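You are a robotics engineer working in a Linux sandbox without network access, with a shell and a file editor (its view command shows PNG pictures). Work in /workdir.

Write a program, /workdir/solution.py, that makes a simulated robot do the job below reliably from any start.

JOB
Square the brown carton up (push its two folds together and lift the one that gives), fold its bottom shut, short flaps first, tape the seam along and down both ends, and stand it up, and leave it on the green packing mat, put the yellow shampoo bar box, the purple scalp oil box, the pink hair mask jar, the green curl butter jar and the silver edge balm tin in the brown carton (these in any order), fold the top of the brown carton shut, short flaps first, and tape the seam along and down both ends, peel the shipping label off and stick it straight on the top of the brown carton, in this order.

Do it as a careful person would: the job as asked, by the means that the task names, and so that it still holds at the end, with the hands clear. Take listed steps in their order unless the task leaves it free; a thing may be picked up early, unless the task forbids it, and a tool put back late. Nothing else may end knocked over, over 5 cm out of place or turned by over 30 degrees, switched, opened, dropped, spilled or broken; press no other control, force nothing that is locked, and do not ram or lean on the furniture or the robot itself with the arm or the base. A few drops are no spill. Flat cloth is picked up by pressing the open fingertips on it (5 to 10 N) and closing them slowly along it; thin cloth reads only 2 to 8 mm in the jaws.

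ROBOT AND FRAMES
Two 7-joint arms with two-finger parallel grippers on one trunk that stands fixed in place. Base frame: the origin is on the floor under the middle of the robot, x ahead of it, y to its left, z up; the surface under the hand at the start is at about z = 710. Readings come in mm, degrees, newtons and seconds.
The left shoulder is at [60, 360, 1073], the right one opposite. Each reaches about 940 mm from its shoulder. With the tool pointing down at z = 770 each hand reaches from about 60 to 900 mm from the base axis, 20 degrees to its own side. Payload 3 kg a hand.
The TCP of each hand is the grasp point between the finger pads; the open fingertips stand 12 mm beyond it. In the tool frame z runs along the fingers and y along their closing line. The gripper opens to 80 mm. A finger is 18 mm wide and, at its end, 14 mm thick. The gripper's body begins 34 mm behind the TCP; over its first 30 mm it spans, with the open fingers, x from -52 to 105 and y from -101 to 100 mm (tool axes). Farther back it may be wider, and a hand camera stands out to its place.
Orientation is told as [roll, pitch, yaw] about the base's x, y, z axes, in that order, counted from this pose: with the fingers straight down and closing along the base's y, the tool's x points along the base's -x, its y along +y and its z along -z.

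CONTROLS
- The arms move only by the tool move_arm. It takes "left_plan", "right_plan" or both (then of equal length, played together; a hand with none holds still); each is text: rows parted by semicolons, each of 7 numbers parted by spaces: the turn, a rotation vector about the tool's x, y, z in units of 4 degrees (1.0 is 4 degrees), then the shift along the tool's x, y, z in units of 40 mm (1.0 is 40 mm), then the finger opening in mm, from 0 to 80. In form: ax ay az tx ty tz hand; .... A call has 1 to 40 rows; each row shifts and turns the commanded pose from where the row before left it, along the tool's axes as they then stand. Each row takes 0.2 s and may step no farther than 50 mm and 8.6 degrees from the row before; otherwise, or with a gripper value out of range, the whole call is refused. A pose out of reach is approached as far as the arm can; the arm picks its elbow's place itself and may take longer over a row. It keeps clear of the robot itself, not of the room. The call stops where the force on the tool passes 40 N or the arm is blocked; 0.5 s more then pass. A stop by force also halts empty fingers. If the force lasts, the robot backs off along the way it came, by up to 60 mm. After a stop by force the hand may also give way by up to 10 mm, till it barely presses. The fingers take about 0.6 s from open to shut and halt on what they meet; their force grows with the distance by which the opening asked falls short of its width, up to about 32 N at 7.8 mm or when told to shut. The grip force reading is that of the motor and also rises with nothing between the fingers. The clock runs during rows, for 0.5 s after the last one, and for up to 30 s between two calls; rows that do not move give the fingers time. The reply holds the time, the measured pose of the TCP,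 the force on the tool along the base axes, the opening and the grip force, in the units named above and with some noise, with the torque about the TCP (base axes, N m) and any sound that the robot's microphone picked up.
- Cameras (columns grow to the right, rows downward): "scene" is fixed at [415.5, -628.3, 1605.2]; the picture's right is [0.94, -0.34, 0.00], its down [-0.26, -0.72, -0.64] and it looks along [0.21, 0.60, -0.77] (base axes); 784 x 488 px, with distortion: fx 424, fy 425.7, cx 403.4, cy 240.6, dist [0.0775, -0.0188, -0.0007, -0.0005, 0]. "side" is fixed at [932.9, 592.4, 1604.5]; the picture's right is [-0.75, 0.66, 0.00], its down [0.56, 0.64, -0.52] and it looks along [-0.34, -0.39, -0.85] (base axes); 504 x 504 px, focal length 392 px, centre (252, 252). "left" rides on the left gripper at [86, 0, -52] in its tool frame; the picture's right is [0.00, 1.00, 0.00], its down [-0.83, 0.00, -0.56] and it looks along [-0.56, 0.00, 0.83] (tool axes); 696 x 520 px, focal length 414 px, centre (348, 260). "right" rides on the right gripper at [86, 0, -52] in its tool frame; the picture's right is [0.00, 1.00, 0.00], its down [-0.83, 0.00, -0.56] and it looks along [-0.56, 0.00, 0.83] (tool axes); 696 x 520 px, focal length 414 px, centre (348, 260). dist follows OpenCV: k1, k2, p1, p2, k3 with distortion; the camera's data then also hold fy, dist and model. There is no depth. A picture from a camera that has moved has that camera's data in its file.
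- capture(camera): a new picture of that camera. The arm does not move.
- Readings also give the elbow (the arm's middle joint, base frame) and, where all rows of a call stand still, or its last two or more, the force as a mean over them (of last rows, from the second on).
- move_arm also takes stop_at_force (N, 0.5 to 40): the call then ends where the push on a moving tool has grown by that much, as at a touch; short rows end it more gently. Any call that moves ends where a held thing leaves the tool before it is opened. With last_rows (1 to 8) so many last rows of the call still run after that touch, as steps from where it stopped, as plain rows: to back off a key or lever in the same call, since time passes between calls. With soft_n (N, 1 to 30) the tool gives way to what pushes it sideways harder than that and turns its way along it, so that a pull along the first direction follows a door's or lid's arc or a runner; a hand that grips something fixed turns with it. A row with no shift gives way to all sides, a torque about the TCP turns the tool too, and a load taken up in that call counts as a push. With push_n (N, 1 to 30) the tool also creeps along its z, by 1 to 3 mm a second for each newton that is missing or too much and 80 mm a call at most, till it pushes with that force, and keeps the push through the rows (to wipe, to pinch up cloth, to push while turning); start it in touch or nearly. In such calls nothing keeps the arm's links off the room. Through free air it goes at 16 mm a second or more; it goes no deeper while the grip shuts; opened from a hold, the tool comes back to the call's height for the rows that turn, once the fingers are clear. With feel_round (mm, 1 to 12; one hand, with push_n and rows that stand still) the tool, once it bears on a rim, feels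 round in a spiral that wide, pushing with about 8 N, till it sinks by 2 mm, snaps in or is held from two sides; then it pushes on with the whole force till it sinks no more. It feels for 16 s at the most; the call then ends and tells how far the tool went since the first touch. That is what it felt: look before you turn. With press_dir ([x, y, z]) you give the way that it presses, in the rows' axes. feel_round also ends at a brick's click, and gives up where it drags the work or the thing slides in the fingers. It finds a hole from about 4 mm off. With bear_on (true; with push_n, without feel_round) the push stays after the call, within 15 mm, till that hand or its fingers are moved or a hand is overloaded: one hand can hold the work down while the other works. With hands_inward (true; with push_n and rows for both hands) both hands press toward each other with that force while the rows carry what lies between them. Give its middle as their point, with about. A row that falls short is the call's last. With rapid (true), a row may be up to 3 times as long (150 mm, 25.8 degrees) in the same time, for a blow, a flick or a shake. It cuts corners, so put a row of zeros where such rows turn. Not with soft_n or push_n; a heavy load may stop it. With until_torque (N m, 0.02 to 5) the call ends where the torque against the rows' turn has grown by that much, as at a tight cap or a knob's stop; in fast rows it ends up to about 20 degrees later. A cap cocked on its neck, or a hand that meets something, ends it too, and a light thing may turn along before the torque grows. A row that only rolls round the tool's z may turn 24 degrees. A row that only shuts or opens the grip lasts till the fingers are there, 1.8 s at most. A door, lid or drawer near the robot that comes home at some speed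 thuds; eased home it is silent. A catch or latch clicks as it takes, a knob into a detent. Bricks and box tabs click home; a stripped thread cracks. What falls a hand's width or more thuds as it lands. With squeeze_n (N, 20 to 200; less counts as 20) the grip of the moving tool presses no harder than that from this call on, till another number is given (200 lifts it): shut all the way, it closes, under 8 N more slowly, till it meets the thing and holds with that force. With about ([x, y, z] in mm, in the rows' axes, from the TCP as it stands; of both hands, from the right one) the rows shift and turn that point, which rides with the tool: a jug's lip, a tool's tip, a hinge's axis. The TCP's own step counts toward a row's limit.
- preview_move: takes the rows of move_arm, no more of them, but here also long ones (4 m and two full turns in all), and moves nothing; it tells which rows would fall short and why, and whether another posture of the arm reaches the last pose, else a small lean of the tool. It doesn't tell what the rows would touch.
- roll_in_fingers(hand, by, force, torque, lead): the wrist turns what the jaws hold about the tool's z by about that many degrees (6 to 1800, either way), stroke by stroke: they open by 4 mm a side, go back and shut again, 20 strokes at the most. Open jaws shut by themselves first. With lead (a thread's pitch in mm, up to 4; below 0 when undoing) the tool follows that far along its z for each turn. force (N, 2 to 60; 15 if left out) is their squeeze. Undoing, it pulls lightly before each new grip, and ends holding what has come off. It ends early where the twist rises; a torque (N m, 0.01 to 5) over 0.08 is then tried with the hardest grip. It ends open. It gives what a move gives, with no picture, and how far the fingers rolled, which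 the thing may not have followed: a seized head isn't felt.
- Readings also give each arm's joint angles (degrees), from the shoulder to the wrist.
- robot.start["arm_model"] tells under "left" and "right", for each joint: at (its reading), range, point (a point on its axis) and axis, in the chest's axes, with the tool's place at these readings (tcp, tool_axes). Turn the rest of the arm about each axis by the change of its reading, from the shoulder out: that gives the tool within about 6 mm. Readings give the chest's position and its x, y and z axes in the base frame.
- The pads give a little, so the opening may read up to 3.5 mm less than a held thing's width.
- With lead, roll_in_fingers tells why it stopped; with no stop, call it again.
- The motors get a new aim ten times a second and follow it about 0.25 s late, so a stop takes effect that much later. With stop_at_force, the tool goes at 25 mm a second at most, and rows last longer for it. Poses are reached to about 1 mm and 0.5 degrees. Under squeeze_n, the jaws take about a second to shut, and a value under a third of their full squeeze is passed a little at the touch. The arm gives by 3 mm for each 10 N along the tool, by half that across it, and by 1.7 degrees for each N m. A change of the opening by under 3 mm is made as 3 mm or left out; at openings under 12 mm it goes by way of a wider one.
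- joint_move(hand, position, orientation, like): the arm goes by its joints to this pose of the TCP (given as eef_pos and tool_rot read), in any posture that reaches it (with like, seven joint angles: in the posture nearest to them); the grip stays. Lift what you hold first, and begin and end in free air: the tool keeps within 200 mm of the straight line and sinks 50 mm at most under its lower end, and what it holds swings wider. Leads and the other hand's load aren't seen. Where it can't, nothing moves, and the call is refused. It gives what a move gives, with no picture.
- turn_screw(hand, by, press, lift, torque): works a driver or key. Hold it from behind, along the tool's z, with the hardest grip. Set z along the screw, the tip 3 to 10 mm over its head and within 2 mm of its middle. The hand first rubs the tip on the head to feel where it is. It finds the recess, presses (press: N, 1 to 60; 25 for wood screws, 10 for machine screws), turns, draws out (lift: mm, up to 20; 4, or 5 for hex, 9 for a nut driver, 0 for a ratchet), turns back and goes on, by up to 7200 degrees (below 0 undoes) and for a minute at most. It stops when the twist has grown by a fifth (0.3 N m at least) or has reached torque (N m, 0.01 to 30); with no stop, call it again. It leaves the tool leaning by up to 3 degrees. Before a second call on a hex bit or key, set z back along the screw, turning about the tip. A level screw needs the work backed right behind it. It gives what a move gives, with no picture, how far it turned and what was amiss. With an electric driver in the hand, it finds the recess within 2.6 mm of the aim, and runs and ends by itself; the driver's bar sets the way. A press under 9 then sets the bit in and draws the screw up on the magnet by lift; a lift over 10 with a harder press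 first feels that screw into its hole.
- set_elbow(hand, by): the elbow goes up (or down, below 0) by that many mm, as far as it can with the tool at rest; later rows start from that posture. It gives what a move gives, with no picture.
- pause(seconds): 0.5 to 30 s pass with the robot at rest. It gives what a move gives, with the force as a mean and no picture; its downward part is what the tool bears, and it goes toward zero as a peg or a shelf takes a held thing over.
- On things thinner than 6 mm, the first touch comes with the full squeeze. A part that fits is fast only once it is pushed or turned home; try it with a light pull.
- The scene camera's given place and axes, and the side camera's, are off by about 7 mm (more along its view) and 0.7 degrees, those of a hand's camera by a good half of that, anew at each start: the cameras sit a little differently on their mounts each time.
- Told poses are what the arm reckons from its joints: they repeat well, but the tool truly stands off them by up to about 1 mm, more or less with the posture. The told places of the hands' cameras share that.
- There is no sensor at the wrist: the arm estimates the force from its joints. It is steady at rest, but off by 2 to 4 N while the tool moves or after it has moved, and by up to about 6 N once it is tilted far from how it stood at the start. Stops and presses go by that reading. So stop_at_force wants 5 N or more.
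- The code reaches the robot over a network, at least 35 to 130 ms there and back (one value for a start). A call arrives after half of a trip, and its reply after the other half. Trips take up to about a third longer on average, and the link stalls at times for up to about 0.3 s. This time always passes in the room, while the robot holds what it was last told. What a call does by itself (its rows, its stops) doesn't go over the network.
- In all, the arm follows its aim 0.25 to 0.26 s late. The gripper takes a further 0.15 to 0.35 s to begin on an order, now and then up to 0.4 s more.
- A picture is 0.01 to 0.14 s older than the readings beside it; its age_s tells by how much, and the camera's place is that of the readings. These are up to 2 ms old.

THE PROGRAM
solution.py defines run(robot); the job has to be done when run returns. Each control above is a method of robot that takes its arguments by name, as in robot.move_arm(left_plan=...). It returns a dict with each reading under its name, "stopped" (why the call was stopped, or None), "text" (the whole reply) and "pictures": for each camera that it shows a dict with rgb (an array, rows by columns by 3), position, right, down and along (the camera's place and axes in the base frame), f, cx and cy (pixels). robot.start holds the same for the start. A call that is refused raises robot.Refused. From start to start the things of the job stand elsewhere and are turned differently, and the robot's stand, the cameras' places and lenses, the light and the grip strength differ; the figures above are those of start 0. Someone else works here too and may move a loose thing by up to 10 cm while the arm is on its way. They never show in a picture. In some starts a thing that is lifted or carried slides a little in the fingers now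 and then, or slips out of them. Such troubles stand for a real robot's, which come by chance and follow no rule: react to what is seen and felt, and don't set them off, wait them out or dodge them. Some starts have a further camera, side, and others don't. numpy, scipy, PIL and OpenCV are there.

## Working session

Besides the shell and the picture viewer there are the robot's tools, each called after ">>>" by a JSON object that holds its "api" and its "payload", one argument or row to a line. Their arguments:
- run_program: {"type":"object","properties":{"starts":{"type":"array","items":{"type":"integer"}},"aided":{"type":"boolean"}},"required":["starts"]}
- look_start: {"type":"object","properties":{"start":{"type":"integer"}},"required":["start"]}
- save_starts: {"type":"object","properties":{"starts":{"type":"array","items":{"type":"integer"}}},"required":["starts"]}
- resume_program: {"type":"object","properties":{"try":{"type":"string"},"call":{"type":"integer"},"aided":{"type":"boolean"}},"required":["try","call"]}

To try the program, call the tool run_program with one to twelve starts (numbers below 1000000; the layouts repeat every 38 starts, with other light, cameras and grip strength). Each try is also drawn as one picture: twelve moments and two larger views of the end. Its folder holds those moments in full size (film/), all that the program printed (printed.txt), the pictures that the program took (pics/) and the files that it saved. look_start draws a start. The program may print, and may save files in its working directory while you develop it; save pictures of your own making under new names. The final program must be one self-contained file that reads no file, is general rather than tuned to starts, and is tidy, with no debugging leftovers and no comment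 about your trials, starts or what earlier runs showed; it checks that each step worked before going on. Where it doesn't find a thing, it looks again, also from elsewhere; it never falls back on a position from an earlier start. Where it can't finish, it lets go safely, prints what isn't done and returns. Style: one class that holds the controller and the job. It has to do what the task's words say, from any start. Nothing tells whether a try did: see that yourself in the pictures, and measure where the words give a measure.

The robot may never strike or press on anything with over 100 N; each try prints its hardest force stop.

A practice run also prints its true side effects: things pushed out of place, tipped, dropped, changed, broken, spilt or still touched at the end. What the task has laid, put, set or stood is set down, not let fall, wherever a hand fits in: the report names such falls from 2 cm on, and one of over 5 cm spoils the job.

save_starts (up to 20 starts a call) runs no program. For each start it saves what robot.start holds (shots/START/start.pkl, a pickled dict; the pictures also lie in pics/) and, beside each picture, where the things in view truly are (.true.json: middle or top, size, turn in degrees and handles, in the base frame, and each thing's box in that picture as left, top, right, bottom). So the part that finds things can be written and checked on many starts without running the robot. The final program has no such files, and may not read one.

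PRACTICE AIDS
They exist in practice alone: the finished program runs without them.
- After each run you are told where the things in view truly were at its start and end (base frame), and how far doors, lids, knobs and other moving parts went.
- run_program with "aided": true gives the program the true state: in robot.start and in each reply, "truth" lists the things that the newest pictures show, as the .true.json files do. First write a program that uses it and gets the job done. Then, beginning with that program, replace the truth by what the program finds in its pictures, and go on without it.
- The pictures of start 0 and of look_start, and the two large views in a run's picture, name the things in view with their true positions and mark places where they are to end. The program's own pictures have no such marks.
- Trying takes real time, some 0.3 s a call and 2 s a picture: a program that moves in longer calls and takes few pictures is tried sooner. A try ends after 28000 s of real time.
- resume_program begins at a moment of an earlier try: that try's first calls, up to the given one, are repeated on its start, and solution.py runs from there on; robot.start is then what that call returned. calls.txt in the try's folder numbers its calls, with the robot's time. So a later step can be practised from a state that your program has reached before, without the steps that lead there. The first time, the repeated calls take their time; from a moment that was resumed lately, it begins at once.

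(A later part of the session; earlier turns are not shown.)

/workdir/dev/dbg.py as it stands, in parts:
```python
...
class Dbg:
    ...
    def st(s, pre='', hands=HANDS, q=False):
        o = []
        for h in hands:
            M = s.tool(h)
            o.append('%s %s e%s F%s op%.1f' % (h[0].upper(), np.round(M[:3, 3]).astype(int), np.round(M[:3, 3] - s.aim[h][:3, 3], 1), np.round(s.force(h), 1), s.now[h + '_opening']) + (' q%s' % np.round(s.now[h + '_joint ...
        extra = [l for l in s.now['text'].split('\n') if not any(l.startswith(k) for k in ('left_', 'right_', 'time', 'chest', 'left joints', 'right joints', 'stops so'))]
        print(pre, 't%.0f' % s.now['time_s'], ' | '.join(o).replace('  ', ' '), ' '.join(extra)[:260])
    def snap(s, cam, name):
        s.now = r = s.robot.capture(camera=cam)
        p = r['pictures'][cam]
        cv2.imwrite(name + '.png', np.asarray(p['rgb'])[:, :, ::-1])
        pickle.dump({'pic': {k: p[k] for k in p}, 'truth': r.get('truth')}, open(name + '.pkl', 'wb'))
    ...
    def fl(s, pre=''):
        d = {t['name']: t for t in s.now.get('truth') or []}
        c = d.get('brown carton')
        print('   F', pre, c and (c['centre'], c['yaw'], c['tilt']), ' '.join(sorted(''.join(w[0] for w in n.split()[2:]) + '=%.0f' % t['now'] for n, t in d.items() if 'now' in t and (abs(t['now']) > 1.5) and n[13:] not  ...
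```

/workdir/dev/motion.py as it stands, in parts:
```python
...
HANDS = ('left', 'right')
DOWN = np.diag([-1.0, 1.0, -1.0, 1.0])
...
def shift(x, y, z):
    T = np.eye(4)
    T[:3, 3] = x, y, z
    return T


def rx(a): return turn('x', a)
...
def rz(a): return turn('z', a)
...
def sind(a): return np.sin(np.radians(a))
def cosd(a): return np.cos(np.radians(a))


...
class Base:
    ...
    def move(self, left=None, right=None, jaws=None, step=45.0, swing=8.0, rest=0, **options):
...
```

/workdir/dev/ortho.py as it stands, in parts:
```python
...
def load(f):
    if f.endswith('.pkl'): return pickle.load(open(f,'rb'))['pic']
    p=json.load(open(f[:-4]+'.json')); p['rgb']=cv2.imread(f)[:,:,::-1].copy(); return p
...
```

```bash
cd /workdir; ls; ls dev runs
```

```text
dev
pics
runs
shots
solution.py
start0
v
dev:
aik.py
base0.py
chk.py
dbg.py
e1.py
e10.py
e11.py
e12.py
e13.py
e14.py
e15.py
e16.py
e17.py
e18.py
e19.py
e2.py
e3.py
e4.py
e5.py
e6.py
e7.py
e8.py
e9.py
kin.py
mont.py
motion.py
ortho.py

runs:
003_start0
004_start0
005_start0
006_start0
007_start0
008_start0
009_start0
010_start0
011_start0
012_start0
013_start0
014_start0
015_start0
016_start0
017_start0
018_start0
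019_start0
020_start0
021_start0
022_start0
023_start0
024_start0
025_start0
026_start0
```

```bash
cd /workdir; cat dev/motion.py dev/dbg.py dev/e19.py; cat runs/026_start0/calls.txt | tail -20 | cut -c1-200
```

```text
import numpy as np
import cv2
from scipy.spatial.transform import Rotation

HANDS = ('left', 'right')
DOWN = np.diag([-1.0, 1.0, -1.0, 1.0])


def turn(axis, degrees):
    T = np.eye(4)
    T[:3, :3] = Rotation.from_euler(axis, degrees, degrees=True).as_matrix()
    return T


def shift(x, y, z):
    T = np.eye(4)
    T[:3, 3] = x, y, z
    return T


def rx(a): return turn('x', a)
def ry(a): return turn('y', a)
def rz(a): return turn('z', a)
inv = np.linalg.inv


def sind(a): return np.sin(np.radians(a))
def cosd(a): return np.cos(np.radians(a))


def angle_between(A, B):
    return np.degrees(Rotation.from_matrix(A[:3, :3].T @ B[:3, :3]).magnitude())


def blend(A, B, t):
    T = shift(*(A[:3, 3] * (1 - t) + B[:3, 3] * t))
    T[:3, :3] = A[:3, :3] @ Rotation.from_rotvec(t * Rotation.from_matrix(A[:3, :3].T @ B[:3, :3]).as_rotvec()).as_matrix()
    return T


class Base:
    def __init__(self, robot):
        self.robot = robot
        self.now = robot.start
        self.aim = {h: self.tool(h) for h in HANDS}
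        self.jaws = {h: float(np.clip(round(self.now[h + '_opening']), 0, 80)) for h in HANDS}

    def tool(self, hand):
        roll, pitch, yaw = self.now[hand + '_tool_rot']
        return shift(*self.now[hand + '_eef_pos']) @ rz(yaw) @ ry(pitch) @ rx(roll) @ DOWN

    def force(self, hand):
        return np.array(self.now[hand + '_force'])

    def move(self, left=None, right=None, jaws=None, step=45.0, swing=8.0, rest=0, **options):
        paths = {h: [p] if isinstance(p, np.ndarray) else list(p) for h, p in zip(HANDS, (left, right)) if p is not None}
        self.jaws.update(jaws or {})
        for h in jaws or {}:
            paths.setdefault(h, [self.aim[h]])
        legs = max(len(p) for p in paths.values())
        poses = {h: [self.aim[h]] for h in paths}
        for k in range(legs):
            ends = {h: (poses[h][-1], p[min(k, len(p) - 1)]) for h, p in paths.items()}
            n = int(np.ceil(max(max(np.linalg.norm(a[:3, 3] - b[:3, 3]) / step, angle_between(a, b) / swing, 0.5) for a, b in ends.values())))
            for h, (a, b) in ends.items():
                poses[h] += [blend(a, b, (i + 1) / n) for i in range(n)]
        for p in poses.values():
            p += [p[-1]] * rest
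        count = len(next(iter(poses.values()))) - 1
        for first in range(0, count, 40):
            last = min(first + 40, count)
            plans = {h + '_plan': '; '.join(self.row(p[i], p[i + 1], self.jaws[h]) for i in range(first, last)) for h, p in poses.items()}
            self.now = self.robot.move_arm(**plans, **options)
            short = False
            for h, p in poses.items():
                gap = np.linalg.norm(self.tool(h)[:3, 3] - p[last][:3, 3])
                lost = self.now['stopped'] or gap > 3 + 0.5 * np.linalg.norm(self.force(h)) or 'short' in self.now['text']
                self.aim[h] = self.tool(h) if lost else p[last]
                short = short or bool(lost)
            if short:
                return False
        return True

    @staticmethod
    def row(a, b, opening):
        d = inv(a) @ b
        values = np.r_[np.degrees(Rotation.from_matrix(d[:3, :3]).as_rotvec()) / 4, d[:3, 3] / 40, opening]
        return ' '.join('%.6f' % v for v in values)

import pickle, time
class Dbg:
    def thing(s, name):
        for t in s.now.get('truth') or []:
            if t['name'] == name: return t
    def tr(s, pre=''):
        out = []
        for t in s.now.get('truth') or []:
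            n = t['name']
            if n == 'brown carton': out.append('C%s y%s t%s' % (t['centre'], t['yaw'], t['tilt']))
            elif 'now' in t: out.append(''.join(w[0] for w in n.split()[2:]).replace('f', 'F', 0) + '=%.1f' % t['now'])
            elif n == 'red tape gun': out.append('G%s y%s t%s' % (t['centre'], t['yaw'], t['tilt']))
            elif n == 'shipping label' and getattr(s, 'showlabel', 0): out.append('L%s y%s t%s %s' % (t['centre'], t['yaw'], t['tilt'], t['foot_top_z']))
        print('   T', pre, ' '.join(sorted(out)))
    def st(s, pre='', hands=HANDS, q=False):
        o = []
        for h in hands:
            M = s.tool(h)
            o.append('%s %s e%s F%s op%.1f' % (h[0].upper(), np.round(M[:3, 3]).astype(int), np.round(M[:3, 3] - s.aim[h][:3, 3], 1), np.round(s.force(h), 1), s.now[h + '_opening']) + (' q%s' % np.round(s.now[h + '_joint angles']).astype(int) if q else ''))
        extra = [l for l in s.now['text'].split('\n') if not any(l.startswith(k) for k in ('left_', 'right_', 'time', 'chest', 'left joints', 'right joints', 'stops so'))]
        print(pre, 't%.0f' % s.now['time_s'], ' | '.join(o).replace('  ', ' '), ' '.join(extra)[:260])
    def snap(s, cam, name):
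        s.now = r = s.robot.capture(camera=cam)
        p = r['pictures'][cam]
        cv2.imwrite(name + '.png', np.asarray(p['rgb'])[:, :, ::-1])
        pickle.dump({'pic': {k: p[k] for k in p}, 'truth': r.get('truth')}, open(name + '.pkl', 'wb'))
    def eye(s, eye, at, yaw):
        a = np.array(at, float) - eye; a /= np.linalg.norm(a)
        r = rz(yaw)[:3, 1]; r = r - a * (r @ a); r /= np.linalg.norm(r)
        T = shift(*eye); T[:3, :3] = np.array([r, np.cross(a, r), a]).T
        Cm = shift(86, 0, -52); Cm[:3, :3] = np.array([[0, 1, 0], [-0.8271, 0, -0.5621], [-0.5621, 0, 0.8271]]).T
        return T @ inv(Cm)
    def jmove(b, h, T, like):
        R = T[:3, :3] @ DOWN[:3, :3]
        b.now = b.robot.joint_move(hand=h, position=[float(v) for v in T[:3, 3]], orientation=[float(v) for v in Rotation.from_matrix(R).as_euler('xyz', degrees=True)], like=like)
        b.aim[h] = b.tool(h)
    def fl(s, pre=''):
        d = {t['name']: t for t in s.now.get('truth') or []}
        c = d.get('brown carton')
        print('   F', pre, c and (c['centre'], c['yaw'], c['tilt']), ' '.join(sorted(''.join(w[0] for w in n.split()[2:]) + '=%.0f' % t['now'] for n, t in d.items() if 'now' in t and (abs(t['now']) > 1.5) and n[13:] not in ('back wall', 'left wall'))))
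class X(Base, Dbg): pass
def run(robot):
    b = X(robot)
    C = shift(640.5, 42.5, 889) @ rz(-4.5)
    b.jmove('left', shift(600, 260, 1050) @ DOWN, [0, 10, 0, 120, 0, 60, 0]); b.st('jm', ['left'], q=True)
    def push(side, a, r=42, gap=0):
        u = 105 - r * sind(a) + (3.5 + gap) * cosd(a); z = r * cosd(a) + (3.5 + gap) * sind(a)
        corner = 54 if a < 85 else 42
        return C @ shift(0, side * u, z) @ rx(-side * 5) @ shift(0, side * corner, 12) @ DOWN
    def both(*a, **k): return [push(s, *a, **k) for s in (1, -1)]
    b.move(*[shift(0, 0, 80) @ p for p in both(0, gap=15)], jaws={'left': 80, 'right': 80})
    b.move(*both(0, gap=12)); b.st('ready', q=True); b.snap('left', 'l0'); b.snap('side', 's0')
    def arc(angles):
        b.move([push(1, a) for a in angles], [push(-1, a) for a in angles], step=12); b.st('a%d' % angles[-1]); b.fl()
    arc([0, 15, 30]); arc([45, 60]); arc([75, 84, 90]); arc([84, 70, 50, 30])
    arc([50, 70, 84, 90]); b.now = robot.pause(seconds=8); b.st('held'); arc([84, 70, 50, 30])
    arc([50, 70, 84, 90, 100]); arc([110]); arc([90, 84, 70, 50, 30])
56 78.1 s move_arm
57 78.9 s move_arm
58 81.2 s move_arm
59 82.2 s move_arm
60 82.3 s capture
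61 87.2 s joint_move
62 89.0 s move_arm
63 90.2 s move_arm
64 90.3 s capture
65 90.6 s capture
66 91.9 s move_arm
67 92.9 s move_arm
68 94.3 s move_arm
69 96.3 s move_arm
70 98.4 s move_arm
71 107.0 s pause
72 109.0 s move_arm
73 111.2 s move_arm
74 112.1 s move_arm
75 114.5 s move_arm
```

```bash
cd /workdir; cat runs/026_start0/printed.txt | cut -c1-260; ls runs/026_start0 runs/026_start0/film; python3 -c "
import json
d=json.load(open('shots/0/pics/000_side.true.json')) if __import__('os').path.exists('shots/0/pics/000_side.true.json') else None
print(json.dumps(d)[:4500])"; ls shots/0/pics
```

```text
jm t87 L [ 600 260 1050] e[0. 0. 0.] F[ 1.  1.2 -0.1] op40.3 q[ -2  1 12 120  0 58 11] 
ready t90 L [654 218 937] e[ 0.  0.9 -0.8] F[ 0.6 0. -0.2] op80.1 q[ 0 20 13 114  1 46  8] | R [ 627 -132 938] e[ 0.4 0.5 -0. ] F[ 0.1 -0.3 0. ] op80.1 q[ 16 19  6 114  4 45 23] 
a30 t92 L [652 186 934] e[-0.  2.3 -0.1] F[-0.6 5.4 2.2] op79.2 | R [ 629 -101 935] e[ 0. -1.9 0.5] F[ 0.9 -4.4 0.7] op79.2 
   F  ([565.0, 49.0, 838.0], -90.0, 90) lbf=24 rbf=23 rw=84
a60 t93 L [651 169 922] e[0.7 1.8 2.1] F[0.4 6.7 4.8] op79.2 | R [631 -83 922] e[ 0. -0.9 2. ] F[-0.3 -3.1 3.1] op79.5 
   F  ([565.0, 49.0, 838.0], -90.0, 90) bbf=-2 fbf=-2 lbf=50 rbf=51 rw=85
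a90 t94 L [650 150 902] e[0.8 1.8 1.3] F[2.5 5.4 4.1] op79.5 | R [632 -63 902] e[-0.3 -0.2 1.7] F[-2.5 -5.3 3.8] op79.5 
   F  ([565.0, 47.0, 838.0], -91.0, 90) lbf=81 rbf=80 rw=87
a30 t96 L [652 185 935] e[-0.1 0.7 0.2] F[-0.1 0.1 -0.9] op80.1 | R [630 -99 934] e[ 0.1 -0.4 -0.3] F[ 0.3 0.5 -2.3] op80.1 
   F  ([565.0, 47.0, 838.0], -91.0, 90) lbf=40 rbf=40 rw=87
a90 t98 L [649 150 901] e[0.5 1.7 0.5] F[0.4 4.1 4. ] op79.5 | R [632 -64 902] e[-0.2 -0.6 1.1] F[-0.5 -4.5 2.4] op79.5 
   F  ([565.0, 46.0, 838.0], -91.0, 90) lbf=82 rbf=82 rw=87
held t107 L [649 150 901] e[0.5 1.6 0.4] F[1.2 3.7 3.4] op79.5 | R [632 -63 902] e[-0.2 -0.3 0.9] F[ 0. -4.2 2.2] op79.5 
a30 t109 L [652 185 933] e[ 0.8 0.8 -1. ] F[-0.1 -0.2 -0.8] op80.1 | R [629 -99 934] e[ 0.  0.2 -0.4] F[-1.2 -1. -3.5] op80.1 
   F  ([564.0, 46.0, 838.0], -91.0, 90) lbf=48 rbf=48 rw=87
a100 t111 L [649 149 894] e[0.3 1. 1. ] F[0.6 3.3 4. ] op79.8 | R [632 -63 895] e[-0.2 0.3 1.5] F[-1.5 -0.6 1.8] op79.8 
   F  ([565.0, 46.0, 838.0], -91.0, 90) lbf=91 rbf=90 rw=87
a110 t112 L [650 150 887] e[0.6 0.3 1.2] F[-1.2 2.6 5.8] op79.8 | R [632 -63 888] e[-0.1 1.  1.5] F[-0.4 -0.8 2.3] op79.8 
   F  ([565.0, 46.0, 838.0], -91.0, 90) lbf=101 rbf=100 rw=87
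a30 t114 L [652 184 934] e[ 0.5 0.2 -0.7] F[ 0.1 0.3 -0.7] op80.1 | R [629 -99 934] e[-0.5 0.2 -0.6] F[-1.4 0. -0.8] op80.1 
   F  ([564.0, 46.0, 838.0], -91.0, 90) lbf=52 rbf=52 rw=87
runs/026_start0:
calls.txt
film
film.png
l0.pkl
l0.png
pics
printed.txt
s0.pkl
s0.png
solution.py

runs/026_start0/film:
00_53s.png
01_61s.png
02_66s.png
03_72s.png
04_77s.png
05_82s.png
06_82s.png
07_89s.png
08_94s.png
09_107s.png
10_114s.png
11_115s.png
{"time_s": 0.0, "things": [{"name": "brown carton", "centre": [675.0, 123.0, 714.0], "size": [210.0, 101.0, 4.0], "yaw": -85.0, "tilt": 0, "foot_top_z": [712.0, 715.0]}, {"name": "green packing mat", "top": [660.0, 55.0, 712.0], "size": [400.0, 290.0], "yaw": -90.0}, {"name": "yellow shampoo bar box", "centre": [687.0, 489.0, 725.0], "size": [68.0, 50.0, 30.0], "yaw": -23.0, "tilt": 0, "foot_top_z": [710.0, 740.0], "box": [285, 345, 322, 379]}, {"name": "brown carton inside", "top": [631.0, 119.0, 790.0], "size": [198.0, 138.0], "yaw": -85.0}, {"name": "purple scalp oil box", "centre": [729.0, 384.0, 727.0], "size": [90.0, 34.0, 34.0], "yaw": -65.0, "tilt": 0, "foot_top_z": [710.0, 744.0], "box": [237, 323, 279, 356]}, {"name": "pink hair mask jar", "centre": [592.0, 341.0, 731.0], "size": [52.0, 52.0, 42.0], "yaw": 34.0, "tilt": 0, "foot_top_z": [710.0, 752.0], "box": [277, 278, 299, 303]}, {"name": "green curl butter jar", "centre": [403.0, 332.0, 731.0], "size": [52.0, 52.0, 42.0], "yaw": 111.0, "tilt": 0, "foot_top_z": [710.0, 752.0], "box": [327, 233, 349, 257]}, {"name": "silver edge balm tin", "centre": [920.0, 211.0, 724.0], "size": [50.0, 50.0, 28.0], "yaw": 70.0, "tilt": 0, "foot_top_z": [710.0, 738.0], "box": [134, 326, 158, 350]}, {"name": "shipping label", "centre": [706.0, -417.0, 785.0], "size": [76.0, 114.0, 0.0], "yaw": -95.0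, "tilt": 0, "foot_top_z": [784.0, 786.0], "box": [63, 119, 109, 148]}, {"name": "brown carton back bottom flap", "centre": [600.0, -34.0, 723.0], "handles": [[574.0, -71.0, 723.0]], "moves": "turns", "axis": [0.09, -1.0, 0.0], "pivot": [638.0, -31.0, 723.0], "now": 0.0, "shut_open": [90.0, 0.0], "box": [161, 178, 228, 232]}, {"name": "brown carton right bottom flap", "centre": [607.0, -64.0, 716.0], "handles": [[575.0, -43.0, 716.0]], "moves": "turns", "axis": [-0.09, 1.0, -0.03], "pivot": [645.0, -60.0, 716.0], "now": -0.0, "shut_open": [90.0, 0.0]}, {"name": "brown carton back wall", "centre": [689.0, -26.0, 723.0], "moves": "turns", "axis": [-1.0, -0.09, 0.0], "pivot": [698.0, -130.0, 721.0], "now": 178.0, "shut_open": [90.0, 0.0], "box": [131, 191, 210, 257]}, {"name": "brown carton front bottom flap", "centre": [586.0, 115.0, 714.0], "handles": [[554.0, 146.0, 714.0]], "moves": "turns", "axis": [-0.09, 1.0, 0.0], "pivot": [624.0, 119.0, 714.0], "now": 0.0, "shut_open": [90.0, 0.0], "box": [209, 217, 268, 267]}, {"name": "brown carton right wall", "centre": [692.0, -56.0, 716.0], "moves": "turns", "axis": [-1.0, -0.09, 0.0], "pivot": [685.0, 19.0, 715.0], "now": 2.0, "shut_open": [90.0, 0.0]}, {"name": "brown carton left bottom flap", "centre": [588.0, 146.0, 720.0], "handles": [[560.0, 119.0, 721.0]], "moves": "turns", "axis": [0.09, -1.0, 0.03], "pivot": [626.0, 149.0, 720.0], "now": 0.0, "shut_open": [90.0, 0.0], "box": [209, 218, 267, 267]}, {"name": "red tape gun", "centre": [620.0, -250.0, 739.0], "size": [307.0, 125.0, 58.0], "yaw": 0.0, "tilt": 0, "foot_top_z": [710.0, 768.0], "handles": [[526.0, -267.0, 739.0]], "box": [86, 130, 185, 188]}]}
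000_left.json
000_left.png
000_left.true.json
000_right.json
000_right.png
000_right.true.json
000_scene.json
000_scene.png
000_scene.true.json
000_side.json
000_side.png
000_side.true.json
```

View /workdir/runs/026_start0/s0.png

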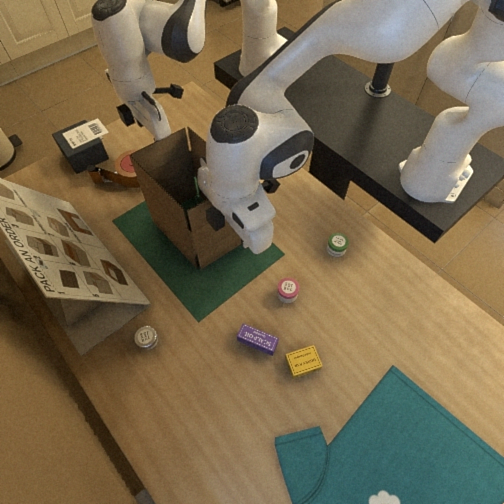

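```bash
cd /workdir; cat > dev/e20.py <<'EOF'
class X(Base, Dbg): pass
def run(robot):
    b = X(robot)
    b.jaws = {'left': 80, 'right': 80}
    C = shift(641, 42, 889) @ rz(-4.0)
    def push(side, a, r=42, gap=0):
        u = 105 - r * sind(a) + (3.5 + gap) * cosd(a); z = r * cosd(a) + (3.5 + gap) * sind(a)
        corner = 54 if a < 85 else 42
        return C @ shift(0, side * u, z) @ rx(-side * 5) @ shift(0, side * corner, 12) @ DOWN
    def arc(angles, **k):
        b.move([push(1, a, **k) for a in angles], [push(-1, a, **k) for a in angles], step=12); b.st('a%d' % angles[-1]); b.fl()
    def wait(t):
        b.now = robot.pause(seconds=t); b.st('held %d' % t); b.fl()
    arc([50, 70, 84, 90, 100]); wait(30); arc([90, 84, 70, 50, 30]); wait(10)
    arc([50, 70, 84, 90, 100]); wait(30); wait(30);  arc([90, 84, 70, 50, 30])
    arc([50, 70, 84, 90, 100, 110, 120]); arc([130]); arc([140]); b.snap('side', 's0'); b.snap('left', 'l0'); arc([150]); wait(3); arc([140, 120, 100, 90, 84, 70, 50, 30]); wait(10)
EOF
cat dev/motion.py dev/dbg.py dev/e20.py > solution.py
```

```text
(no output)
```

>>> {"api": "resume_program", "payload": {
  "try": "026_start0",
  "call": 75,
  "aided": true
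}}

```text
start 0: the program ran to its end; ended at 249 s after 17 calls; force stops 0; side effects: none; picture: runs/027_start0/film.png
truly, at the start (base frame, mm): brown carton middle [675.0, 123.0, 714.0], turned -85.0 degrees; green packing mat top [660.0, 55.0, 712.0], turned -90.0 degrees; yellow shampoo bar box middle [687.0, 489.0, 725.0], turned -23.0 degrees; brown carton inside top [631.0, 119.0, 790.0], turned -85.0 degrees; purple scalp oil box middle [729.0, 384.0, 727.0], turned -65.0 degrees; pink hair mask jar middle [592.0, 341.0, 731.0], turned 34.0 degrees; green curl butter jar middle [403.0, 332.0, 731.0], turned 111.0 degrees; silver edge balm tin middle [920.0, 211.0, 724.0], turned 70.0 degrees; shipping label middle [706.0, -417.0, 785.0], turned -95.0 degrees; brown carton back bottom flap middle [600.0, -34.0, 723.0], turned to 0.0 degrees (shut 90.0, open 0.0); brown carton right bottom flap middle [607.0, -64.0, 716.0], turned to -0.0 degrees (shut 90.0, open 0.0); brown carton back wall middle [689.0, -26.0, 723.0], turned to 178.0 degrees (shut 90.0, open 0.0); brown carton front bottom flap middle [586.0, 115.0, 714.0], turned to 0.0 degrees (shut 90.0, open 0.0); brown carton right wall middle [692.0, -56.0, 716.0], turned to 2.0 degrees (shut 90.0, open 0.0); brown carton left bottom flap middle [588.0, 146.0, 720.0], turned to 0.0 degrees (shut 90.0, open 0.0); red tape gun middle [620.0, -250.0, 739.0], turned 0.0 degrees
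truly, at the end (base frame, mm): brown carton middle [564.0, 45.0, 838.0], turned -90.0 degrees; yellow shampoo bar box middle [687.0, 489.0, 725.0], turned -23.0 degrees; purple scalp oil box middle [729.0, 384.0, 727.0], turned -65.0 degrees; pink hair mask jar middle [592.0, 341.0, 731.0], turned 34.0 degrees; green curl butter jar middle [403.0, 332.0, 731.0], turned 111.0 degrees; silver edge balm tin middle [920.0, 211.0, 724.0], turned 70.0 degrees; shipping label middle [706.0, -417.0, 785.0], turned -95.0 degrees; brown carton right bottom flap middle [642.0, -27.0, 891.0], turned to 81.9 degrees (shut 90.0, open 0.0); brown carton left bottom flap middle [639.0, 111.0, 891.0], turned to 81.4 degrees (shut 90.0, open 0.0); brown carton right wall middle [640.0, -65.0, 838.0], turned to 87.4 degrees (shut 90.0, open 0.0); brown carton left wall middle [641.0, 149.0, 838.0], turned to 87.4 degrees (shut 90.0, open 0.0); brown carton back bottom flap middle [718.0, 38.0, 927.0], turned to -1.5 degrees (shut 90.0, open 0.0); brown carton front bottom flap middle [563.0, 45.0, 927.0], turned to -1.3 degrees (shut 90.0, open 0.0); brown carton left top flap middle [641.0, 149.0, 754.0], turned to 0.0 degrees (shut 90.0, open 0.0); brown carton right top flap middle [640.0, -65.0, 754.0], turned to -0.0 degrees (shut 90.0, open 0.0); brown carton back wall middle [717.0, 38.0, 838.0], turned to 92.6 degrees (shut 90.0, open 0.0)
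truly, parts that move: brown carton back bottom flap turns from 90 (shut) to 0 (open) degrees: 0 at the start, -2.3 to 0.2 on the way, -1.5 at the end; brown carton right bottom flap turns from 90 (shut) to 0 (open) degrees: -0 at the start, -0 to 141.6 on the way, 81.9 at the end; brown carton back wall turns from 90 (shut) to 0 (open) degrees: 178 at the start, 92.5 to 178 on the way, 92.6 at the end; brown carton front bottom flap turns from 90 (shut) to 0 (open) degrees: 0 at the start, -2.7 to 0 on the way, -1.3 at the end; brown carton right wall turns from 90 (shut) to 0 (open) degrees: 2 at the start, 2 to 87.5 on the way, 87.4 at the end; brown carton left bottom flap turns from 90 (shut) to 0 (open) degrees: 0 at the start, 0 to 140.8 on the way, 81.4 at the end; brown carton left wall turns from 90 (shut) to 0 (open) degrees: 85.5 at the start, 84.8 to 87.5 on the way, 87.4 at the end; brown carton left top flap turns from 90 (shut) to 0 (open) degrees: 0 at the start, 0 to 0 on the way, 0 at the end
-1.2 -0.6 1.7] op79.8 
   F  ([564.0, 46.0, 838.0], -90.0, 90) lbf=90 rbf=91 rw=88
a30 t149 L [650 183 935] e[-0.5 -0.1 0.5] F[ 0.3 0.6 -0.4] op80.1 | R [631 -99 934] e[ 0.2 0.6 -0.3] F[-0.5 0.6 -1.4] op80.1 
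   F  ([564.0, 46.0, 838.0], -90.0, 90) lbf=52 rbf=52 rw=88
held 10 t160 L [650 183 935] e[-0.4 -0.2 0.6] F[ 0.3 0.5 -0.3] op80.1 | R [631 -99 934] e[ 0.2 0.6 -0.1] F[-0.5 0.5 -1.4] op80.1 
   F  ([564.0, 46.0, 838.0], -90.0, 90) lbf=52 rbf=52 rw=88
a100 t162 L [648 148 895] e[-0.1 0.5 1.8] F[0.3 4.8 4.1] op79.8 | R [634 -63 895] e[0.3 0.6 1.5] F[-1.9 -2.  1.9] op79.8 
   F  ([564.0, 46.0, 838.0], -90.0, 90) lbf=90 rbf=90 rw=87
held 30 t193 L [648 148 895] e[-0.1 0.3 1.4] F[0.4 4.1 3.9] op79.8 | R [634 -63 895] e[0.4 0.6 1.4] F[-1.4 -1.8 1.5] op79.8 
   F  ([564.0, 46.0, 838.0], -90.0, 90) lbf=90 rbf=90 rw=87
held 30 t223 L [648 148 895] e[-0.1 0.2 1.4] F[0.1 3.1 3.5] op79.8 | R [634 -63 895] e[0.4 0.7 1.4] F[-1.2 -1.7 1.5] op79.8 
   F  ([564.0, 46.0, 838.0], -90.0, 90) lbf=90 rbf=90 rw=87
a30 t226 L [650 184 935] e[-0.5 0.1 0.4] F[ 1.6 1.5 -0.7] op80.1 | R [631 -99 934] e[ 0.3 0.9 -0.5] F[-0.2 0.2 -1.9] op80.1 
   F  ([564.0, 46.0, 838.0], -90.0, 90) lbf=52 rbf=52 rw=87
a120 t228 L [648 150 882] e[-0.3 -1.6 2.7] F[ 1.6 -1.1 5.4] op80.1 | R [634 -65 881] e[0.5 2.5 1.8] F[0.4 2.4 3.9] op80.1 
   F  ([564.0, 46.0, 838.0], -90.0, 90) lbf=108 rbf=109 rw=88
a130 t229 L [649 152 875] e[-0.3 -2.7 1.6] F[ 0.7 -2.4 4.3] op80.1 | R [633 -68 875] e[0.3 3.6 1.6] F[1.1 4.1 2.8] op80.1 
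   F  ([564.0, 46.0, 838.0], -90.0, 90) lbf=119 rbf=119 rw=88
a140 t230 L [648 157 868] e[-1.4 -2.9 0.6] F[ 1. -3.4 2.9] op80.1 | R [632 -73 868] e[-0.3 3.3 0.7] F[0.1 3.7 1.5] op80.1 
   F  ([563.0, 46.0, 838.0], -90.0, 90) lbf=130 rbf=131 rw=88
a150 t231 L [649 163 863] e[-0.5 -2.9 0.7] F[-0.9 -4.2 1.9] op80.1 | R [632 -78 863] e[-0.1 3.6 0.4] F[-0.2 4.2 -0.1] op80.1 
   F  ([564.0, 46.0, 838.0], -90.0, 90) lbf=140 rbf=141 rw=88
held 3 t235 L [649 163 863] e[-0.5 -2.7 0.5] F[-0.9 -4.1 1.8] op80.1 | R [632 -78 863] e[-0.1 3.4 0.3] F[-0.3 3.7 -0.1] op80.1 
   F  ([564.0, 46.0, 838.0], -90.0, 90) lbf=141 rbf=142 rw=88
a30 t238 L [651 184 935] e[ 0.1 -0.  0.4] F[-0.4 0.1 -0.4] op80.1 | R [631 -99 935] e[0.3 0.3 0.4] F[ 0.7 1. -2.3] op80.1 
   F  ([564.0, 45.0, 838.0], -90.0, 90) lbf=81 rbf=82 rw=87
held 10 t249 L [651 183 935] e[ 0.1 -0.1 0.3] F[-0.5 0.1 -0.3] op80.1 | R [632 -99 935] e[0.5 0.5 0.4] F[ 0.7 1.1 -2.3] op80.1 
   F  ([564.0, 45.0, 838.0], -90.0, 90) lbf=81 rbf=82 rw=87
```

```bash
cd /workdir
cat > dev/e21.py <<'EOF'
class X(Base, Dbg): pass
def run(robot):
    b = X(robot)
    b.jaws = {'left': 80, 'right': 80}
    C = shift(641, 42, 889) @ rz(90)
    b.move(*[shift(0, 0, 90) @ b.aim[h] for h in HANDS], jaws={'left': 30, 'right': 30})
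    def pinch(C, z=62): return C @ shift(55, -77.5, z) @ rz(180) @ DOWN, C @ shift(-55, 77.5, z) @ DOWN
    b.move(*pinch(C, 130)); b.st('over', q=True)
    b.move(*pinch(C), step=25); b.move(jaws={'left': 0, 'right': 0}); b.st('pinched'); b.fl()
    path = [shift(641 - 21 * t, 42, 889) @ rz(90 + 90 * t) for t in np.linspace(0, 1, 13)[1:]]
    b.move([pinch(c)[0] for c in path], [pinch(c)[1] for c in path]); b.st('turned', q=True); b.fl()
    C = path[-1]
    b.move(jaws={'left': 30, 'right': 30}); b.move(*pinch(C, 130)); b.snap('side', 's0'); b.fl()
    def push(side, a, r=48, gap=0, tilt=25):
        d = 3.5 + gap + 9 * abs(cosd(a + tilt))
        v = 75 - r * sind(a) + d * cosd(a); z = r * cosd(a) + d * sind(a)
        return C @ rz(0 if side > 0 else 180) @ shift(0, v, z) @ rx(-tilt) @ shift(0, 0, 12) @ rz(-90) @ DOWN
    b.move(*[shift(0, 0, 70) @ push(s, 0, gap=20) for s in (-1, 1)], jaws={'left': 80, 'right': 80}); b.st('above', q=True)
    b.move(*[push(s, 0, gap=15) for s in (-1, 1)])
    def arc(angles, **k):
        b.move([push(-1, a, **k) for a in angles], [push(1, a, **k) for a in angles], step=12); b.st('a%d' % angles[-1]); b.fl()
    arc([0, 10]); arc([20, 30]); arc([45, 60]); arc([75, 85]); arc([92]); b.snap('side', 's1'); arc([98]); arc([104])
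    b.now = robot.pause(seconds=4); b.st('held'); b.fl()
    arc([90, 75, 60, 45, 35]); b.snap('side', 's2')
EOF
cat dev/motion.py dev/dbg.py dev/e21.py > solution.py; tail -1 runs/027_start0/calls.txt
```

```text
92 248.8 s pause
```

>>> {"api": "resume_program", "payload": {
  "try": "027_start0",
  "call": 92,
  "aided": true
}}

```text
start 0: the program ran to its end; ended at 281 s after 21 calls; force stops 6, the hardest at 60 N; side effects: pk carton back bottom is still touched; pk carton front bottom is still touched; picture: runs/028_start0/film.png
truly, at the start (base frame, mm): brown carton middle [675.0, 123.0, 714.0], turned -85.0 degrees; green packing mat top [660.0, 55.0, 712.0], turned -90.0 degrees; yellow shampoo bar box middle [687.0, 489.0, 725.0], turned -23.0 degrees; brown carton inside top [631.0, 119.0, 790.0], turned -85.0 degrees; purple scalp oil box middle [729.0, 384.0, 727.0], turned -65.0 degrees; pink hair mask jar middle [592.0, 341.0, 731.0], turned 34.0 degrees; green curl butter jar middle [403.0, 332.0, 731.0], turned 111.0 degrees; silver edge balm tin middle [920.0, 211.0, 724.0], turned 70.0 degrees; shipping label middle [706.0, -417.0, 785.0], turned -95.0 degrees; brown carton back bottom flap middle [600.0, -34.0, 723.0], turned to 0.0 degrees (shut 90.0, open 0.0); brown carton right bottom flap middle [607.0, -64.0, 716.0], turned to -0.0 degrees (shut 90.0, open 0.0); brown carton back wall middle [689.0, -26.0, 723.0], turned to 178.0 degrees (shut 90.0, open 0.0); brown carton front bottom flap middle [586.0, 115.0, 714.0], turned to 0.0 degrees (shut 90.0, open 0.0); brown carton right wall middle [692.0, -56.0, 716.0], turned to 2.0 degrees (shut 90.0, open 0.0); brown carton left bottom flap middle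 [588.0, 146.0, 720.0], turned to 0.0 degrees (shut 90.0, open 0.0); red tape gun middle [620.0, -250.0, 739.0], turned 0.0 degrees
truly, at the end (base frame, mm): brown carton middle [626.0, -34.0, 838.0], turned 0.0 degrees; yellow shampoo bar box middle [687.0, 489.0, 725.0], turned -23.0 degrees; purple scalp oil box middle [729.0, 384.0, 727.0], turned -65.0 degrees; pink hair mask jar middle [592.0, 341.0, 731.0], turned 34.0 degrees; green curl butter jar middle [403.0, 332.0, 731.0], turned 111.0 degrees; silver edge balm tin middle [920.0, 211.0, 724.0], turned 70.0 degrees; shipping label middle [706.0, -417.0, 785.0], turned -95.0 degrees; brown carton back bottom flap middle [626.0, 107.0, 925.0], turned to 19.2 degrees (shut 90.0, open 0.0); brown carton front bottom flap middle [626.0, -21.0, 925.0], turned to 19.3 degrees (shut 90.0, open 0.0); brown carton back wall middle [626.0, 120.0, 838.0], turned to 90.1 degrees (shut 90.0, open 0.0); brown carton right bottom flap middle [695.0, 43.0, 891.0], turned to 81.8 degrees (shut 90.0, open 0.0); brown carton left bottom flap middle [557.0, 43.0, 891.0], turned to 81.6 degrees (shut 90.0, open 0.0); brown carton right wall middle [733.0, 43.0, 838.0], turned to 89.9 degrees (shut 90.0, open 0.0); brown carton left wall middle [519.0, 43.0, 838.0], turned to 89.9 degrees (shut 90.0, open 0.0); brown carton back top flap middle [626.0, 119.0, 750.0], turned to 0.8 degrees (shut 90.0, open 0.0); brown carton front top flap middle [626.0, -34.0, 750.0], turned to 0.6 degrees (shut 90.0, open 0.0)
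truly, parts that move: brown carton back bottom flap turns from 90 (shut) to 0 (open) degrees: 0 at the start, -1.5 to 22.5 on the way, 19.2 at the end; brown carton right bottom flap turns from 90 (shut) to 0 (open) degrees: -0 at the start, -0 to 141.6 on the way, 81.8 at the end; brown carton back wall turns from 90 (shut) to 0 (open) degrees: 178 at the start, 90.1 to 178 on the way, 90.1 at the end; brown carton front bottom flap turns from 90 (shut) to 0 (open) degrees: 0 at the start, -1.5 to 22.5 on the way, 19.3 at the end; brown carton right wall turns from 90 (shut) to 0 (open) degrees: 2 at the start, 2 to 89.9 on the way, 89.9 at the end; brown carton left bottom flap turns from 90 (shut) to 0 (open) degrees: 0 at the start, 0 to 140.8 on the way, 81.6 at the end; brown carton left wall turns from 90 (shut) to 0 (open) degrees: 87.4 at the start, 87.3 to 89.9 on the way, 89.9 at the end; brown carton left top flap turns from 90 (shut) to 0 (open) degrees: 0 at the start, 0 to 0 on the way, 0 at the end
fbf=8 lbf=82 rbf=82 rw=88
a30 t268 L [622 112 949] e[2.2 6.5 3. ] F[ 1.4 15.2 4.8] op80.1 | R [623 -27 949] e[ 2.9 -5.6 2.8] F[ -2.1 -14.2  5.4] op79.8 
   F  ([622.0, -35.0, 838.0], 0.0, 90) bbf=22 fbf=22 lbf=82 rbf=82 rw=90
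a60 t269 L [626 113 948] e[0. 0. 0.] F[0.1 8.6 3. ] op80.1 | R [626 -28 948] e[0. 0. 0.] F[-1.1 -7.8 0.2] op79.8 stopped in row 3 (right hand): the force on the tool passed its limit at 55 N (the readings are from after the stop); the commanded pose is now the measured one
   F  ([624.0, -34.0, 838.0], 0.0, 90) bbf=22 fbf=22 lbf=82 rbf=82 rw=90
a85 t271 L [628 114 946] e[0. 0. 0.] F[0.8 9. 2.6] op80.1 | R [628 -29 946] e[0. 0. 0.] F[-0.6 -7.3 1.1] op79.8 stopped in row 3 (left hand): the force on the tool passed its limit at 53 N (the readings are from after the stop); the commanded pose is now the measured one
   F  ([625.0, -35.0, 838.0], 0.0, 90) bbf=22 fbf=22 lbf=82 rbf=82 rw=90
a92 t272 L [632 117 942] e[0. 0. 0.] F[0.5 8. 2.9] op80.1 | R [632 -30 942] e[0. 0. 0.] F[ 0.2 -7.1 4.5] op79.8 stopped in row 3 (left hand): the force on the tool passed its limit at 52 N (the readings are from after the stop); the commanded pose is now the measured one
   F  ([625.0, -34.0, 838.0], 0.0, 90) bbf=21 fbf=21 lbf=82 rbf=82 rw=90
a98 t273 L [634 119 937] e[0. 0. 0.] F[0.7 9.1 2.3] op80.1 | R [635 -33 938] e[0. 0. 0.] F[-0.8 -5.2 2.8] op79.8 stopped in row 4 (left hand): the force on the tool passed its limit at 48 N (the readings are from after the stop); the commanded pose is now the measured one
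   F  ([626.0, -34.0, 838.0], 0.0, 90) bbf=20 fbf=20 lbf=82 rbf=82 rw=90
a104 t274 L [637 122 932] e[0. 0. 0.] F[2. 8.3 2.1] op80.1 | R [638 -36 932] e[0. 0. 0.] F[ 0.3 -4.1 -0.2] op79.8 stopped in row 4 (left hand): the force on the tool passed its limit at 52 N (the readings are from after the stop); the commanded pose is now the measured one
   F  ([626.0, -34.0, 838.0], 0.0, 90) bbf=20 fbf=20 lbf=82 rbf=82 rw=90
held t279 L [637 122 932] e[-0.1 -0.4 0.6] F[1.7 6.8 2.6] op80.1 | R [638 -35 932] e[-0.3 0.2 0.5] F[-0.6 -5.9 -0.4] op79.8 
   F  ([626.0, -34.0, 838.0], 0.0, 90) bbf=20 fbf=19 lbf=82 rbf=82 rw=90
a35 t280 L [636 123 929] e[0. 0. 0.] F[1.5 7.6 1.1] op80.1 | R [639 -37 930] e[0. 0. 0.] F[ 0.2 -5.9 1.5] op79.8 stopped in row 3 (left hand): the force on the tool passed its limit at 60 N (the readings are from after the stop); the commanded pose is now the measured one
   F  ([626.0, -34.0, 838.0], 0.0, 90) bbf=19 fbf=19 lbf=82 rbf=82 rw=90
```

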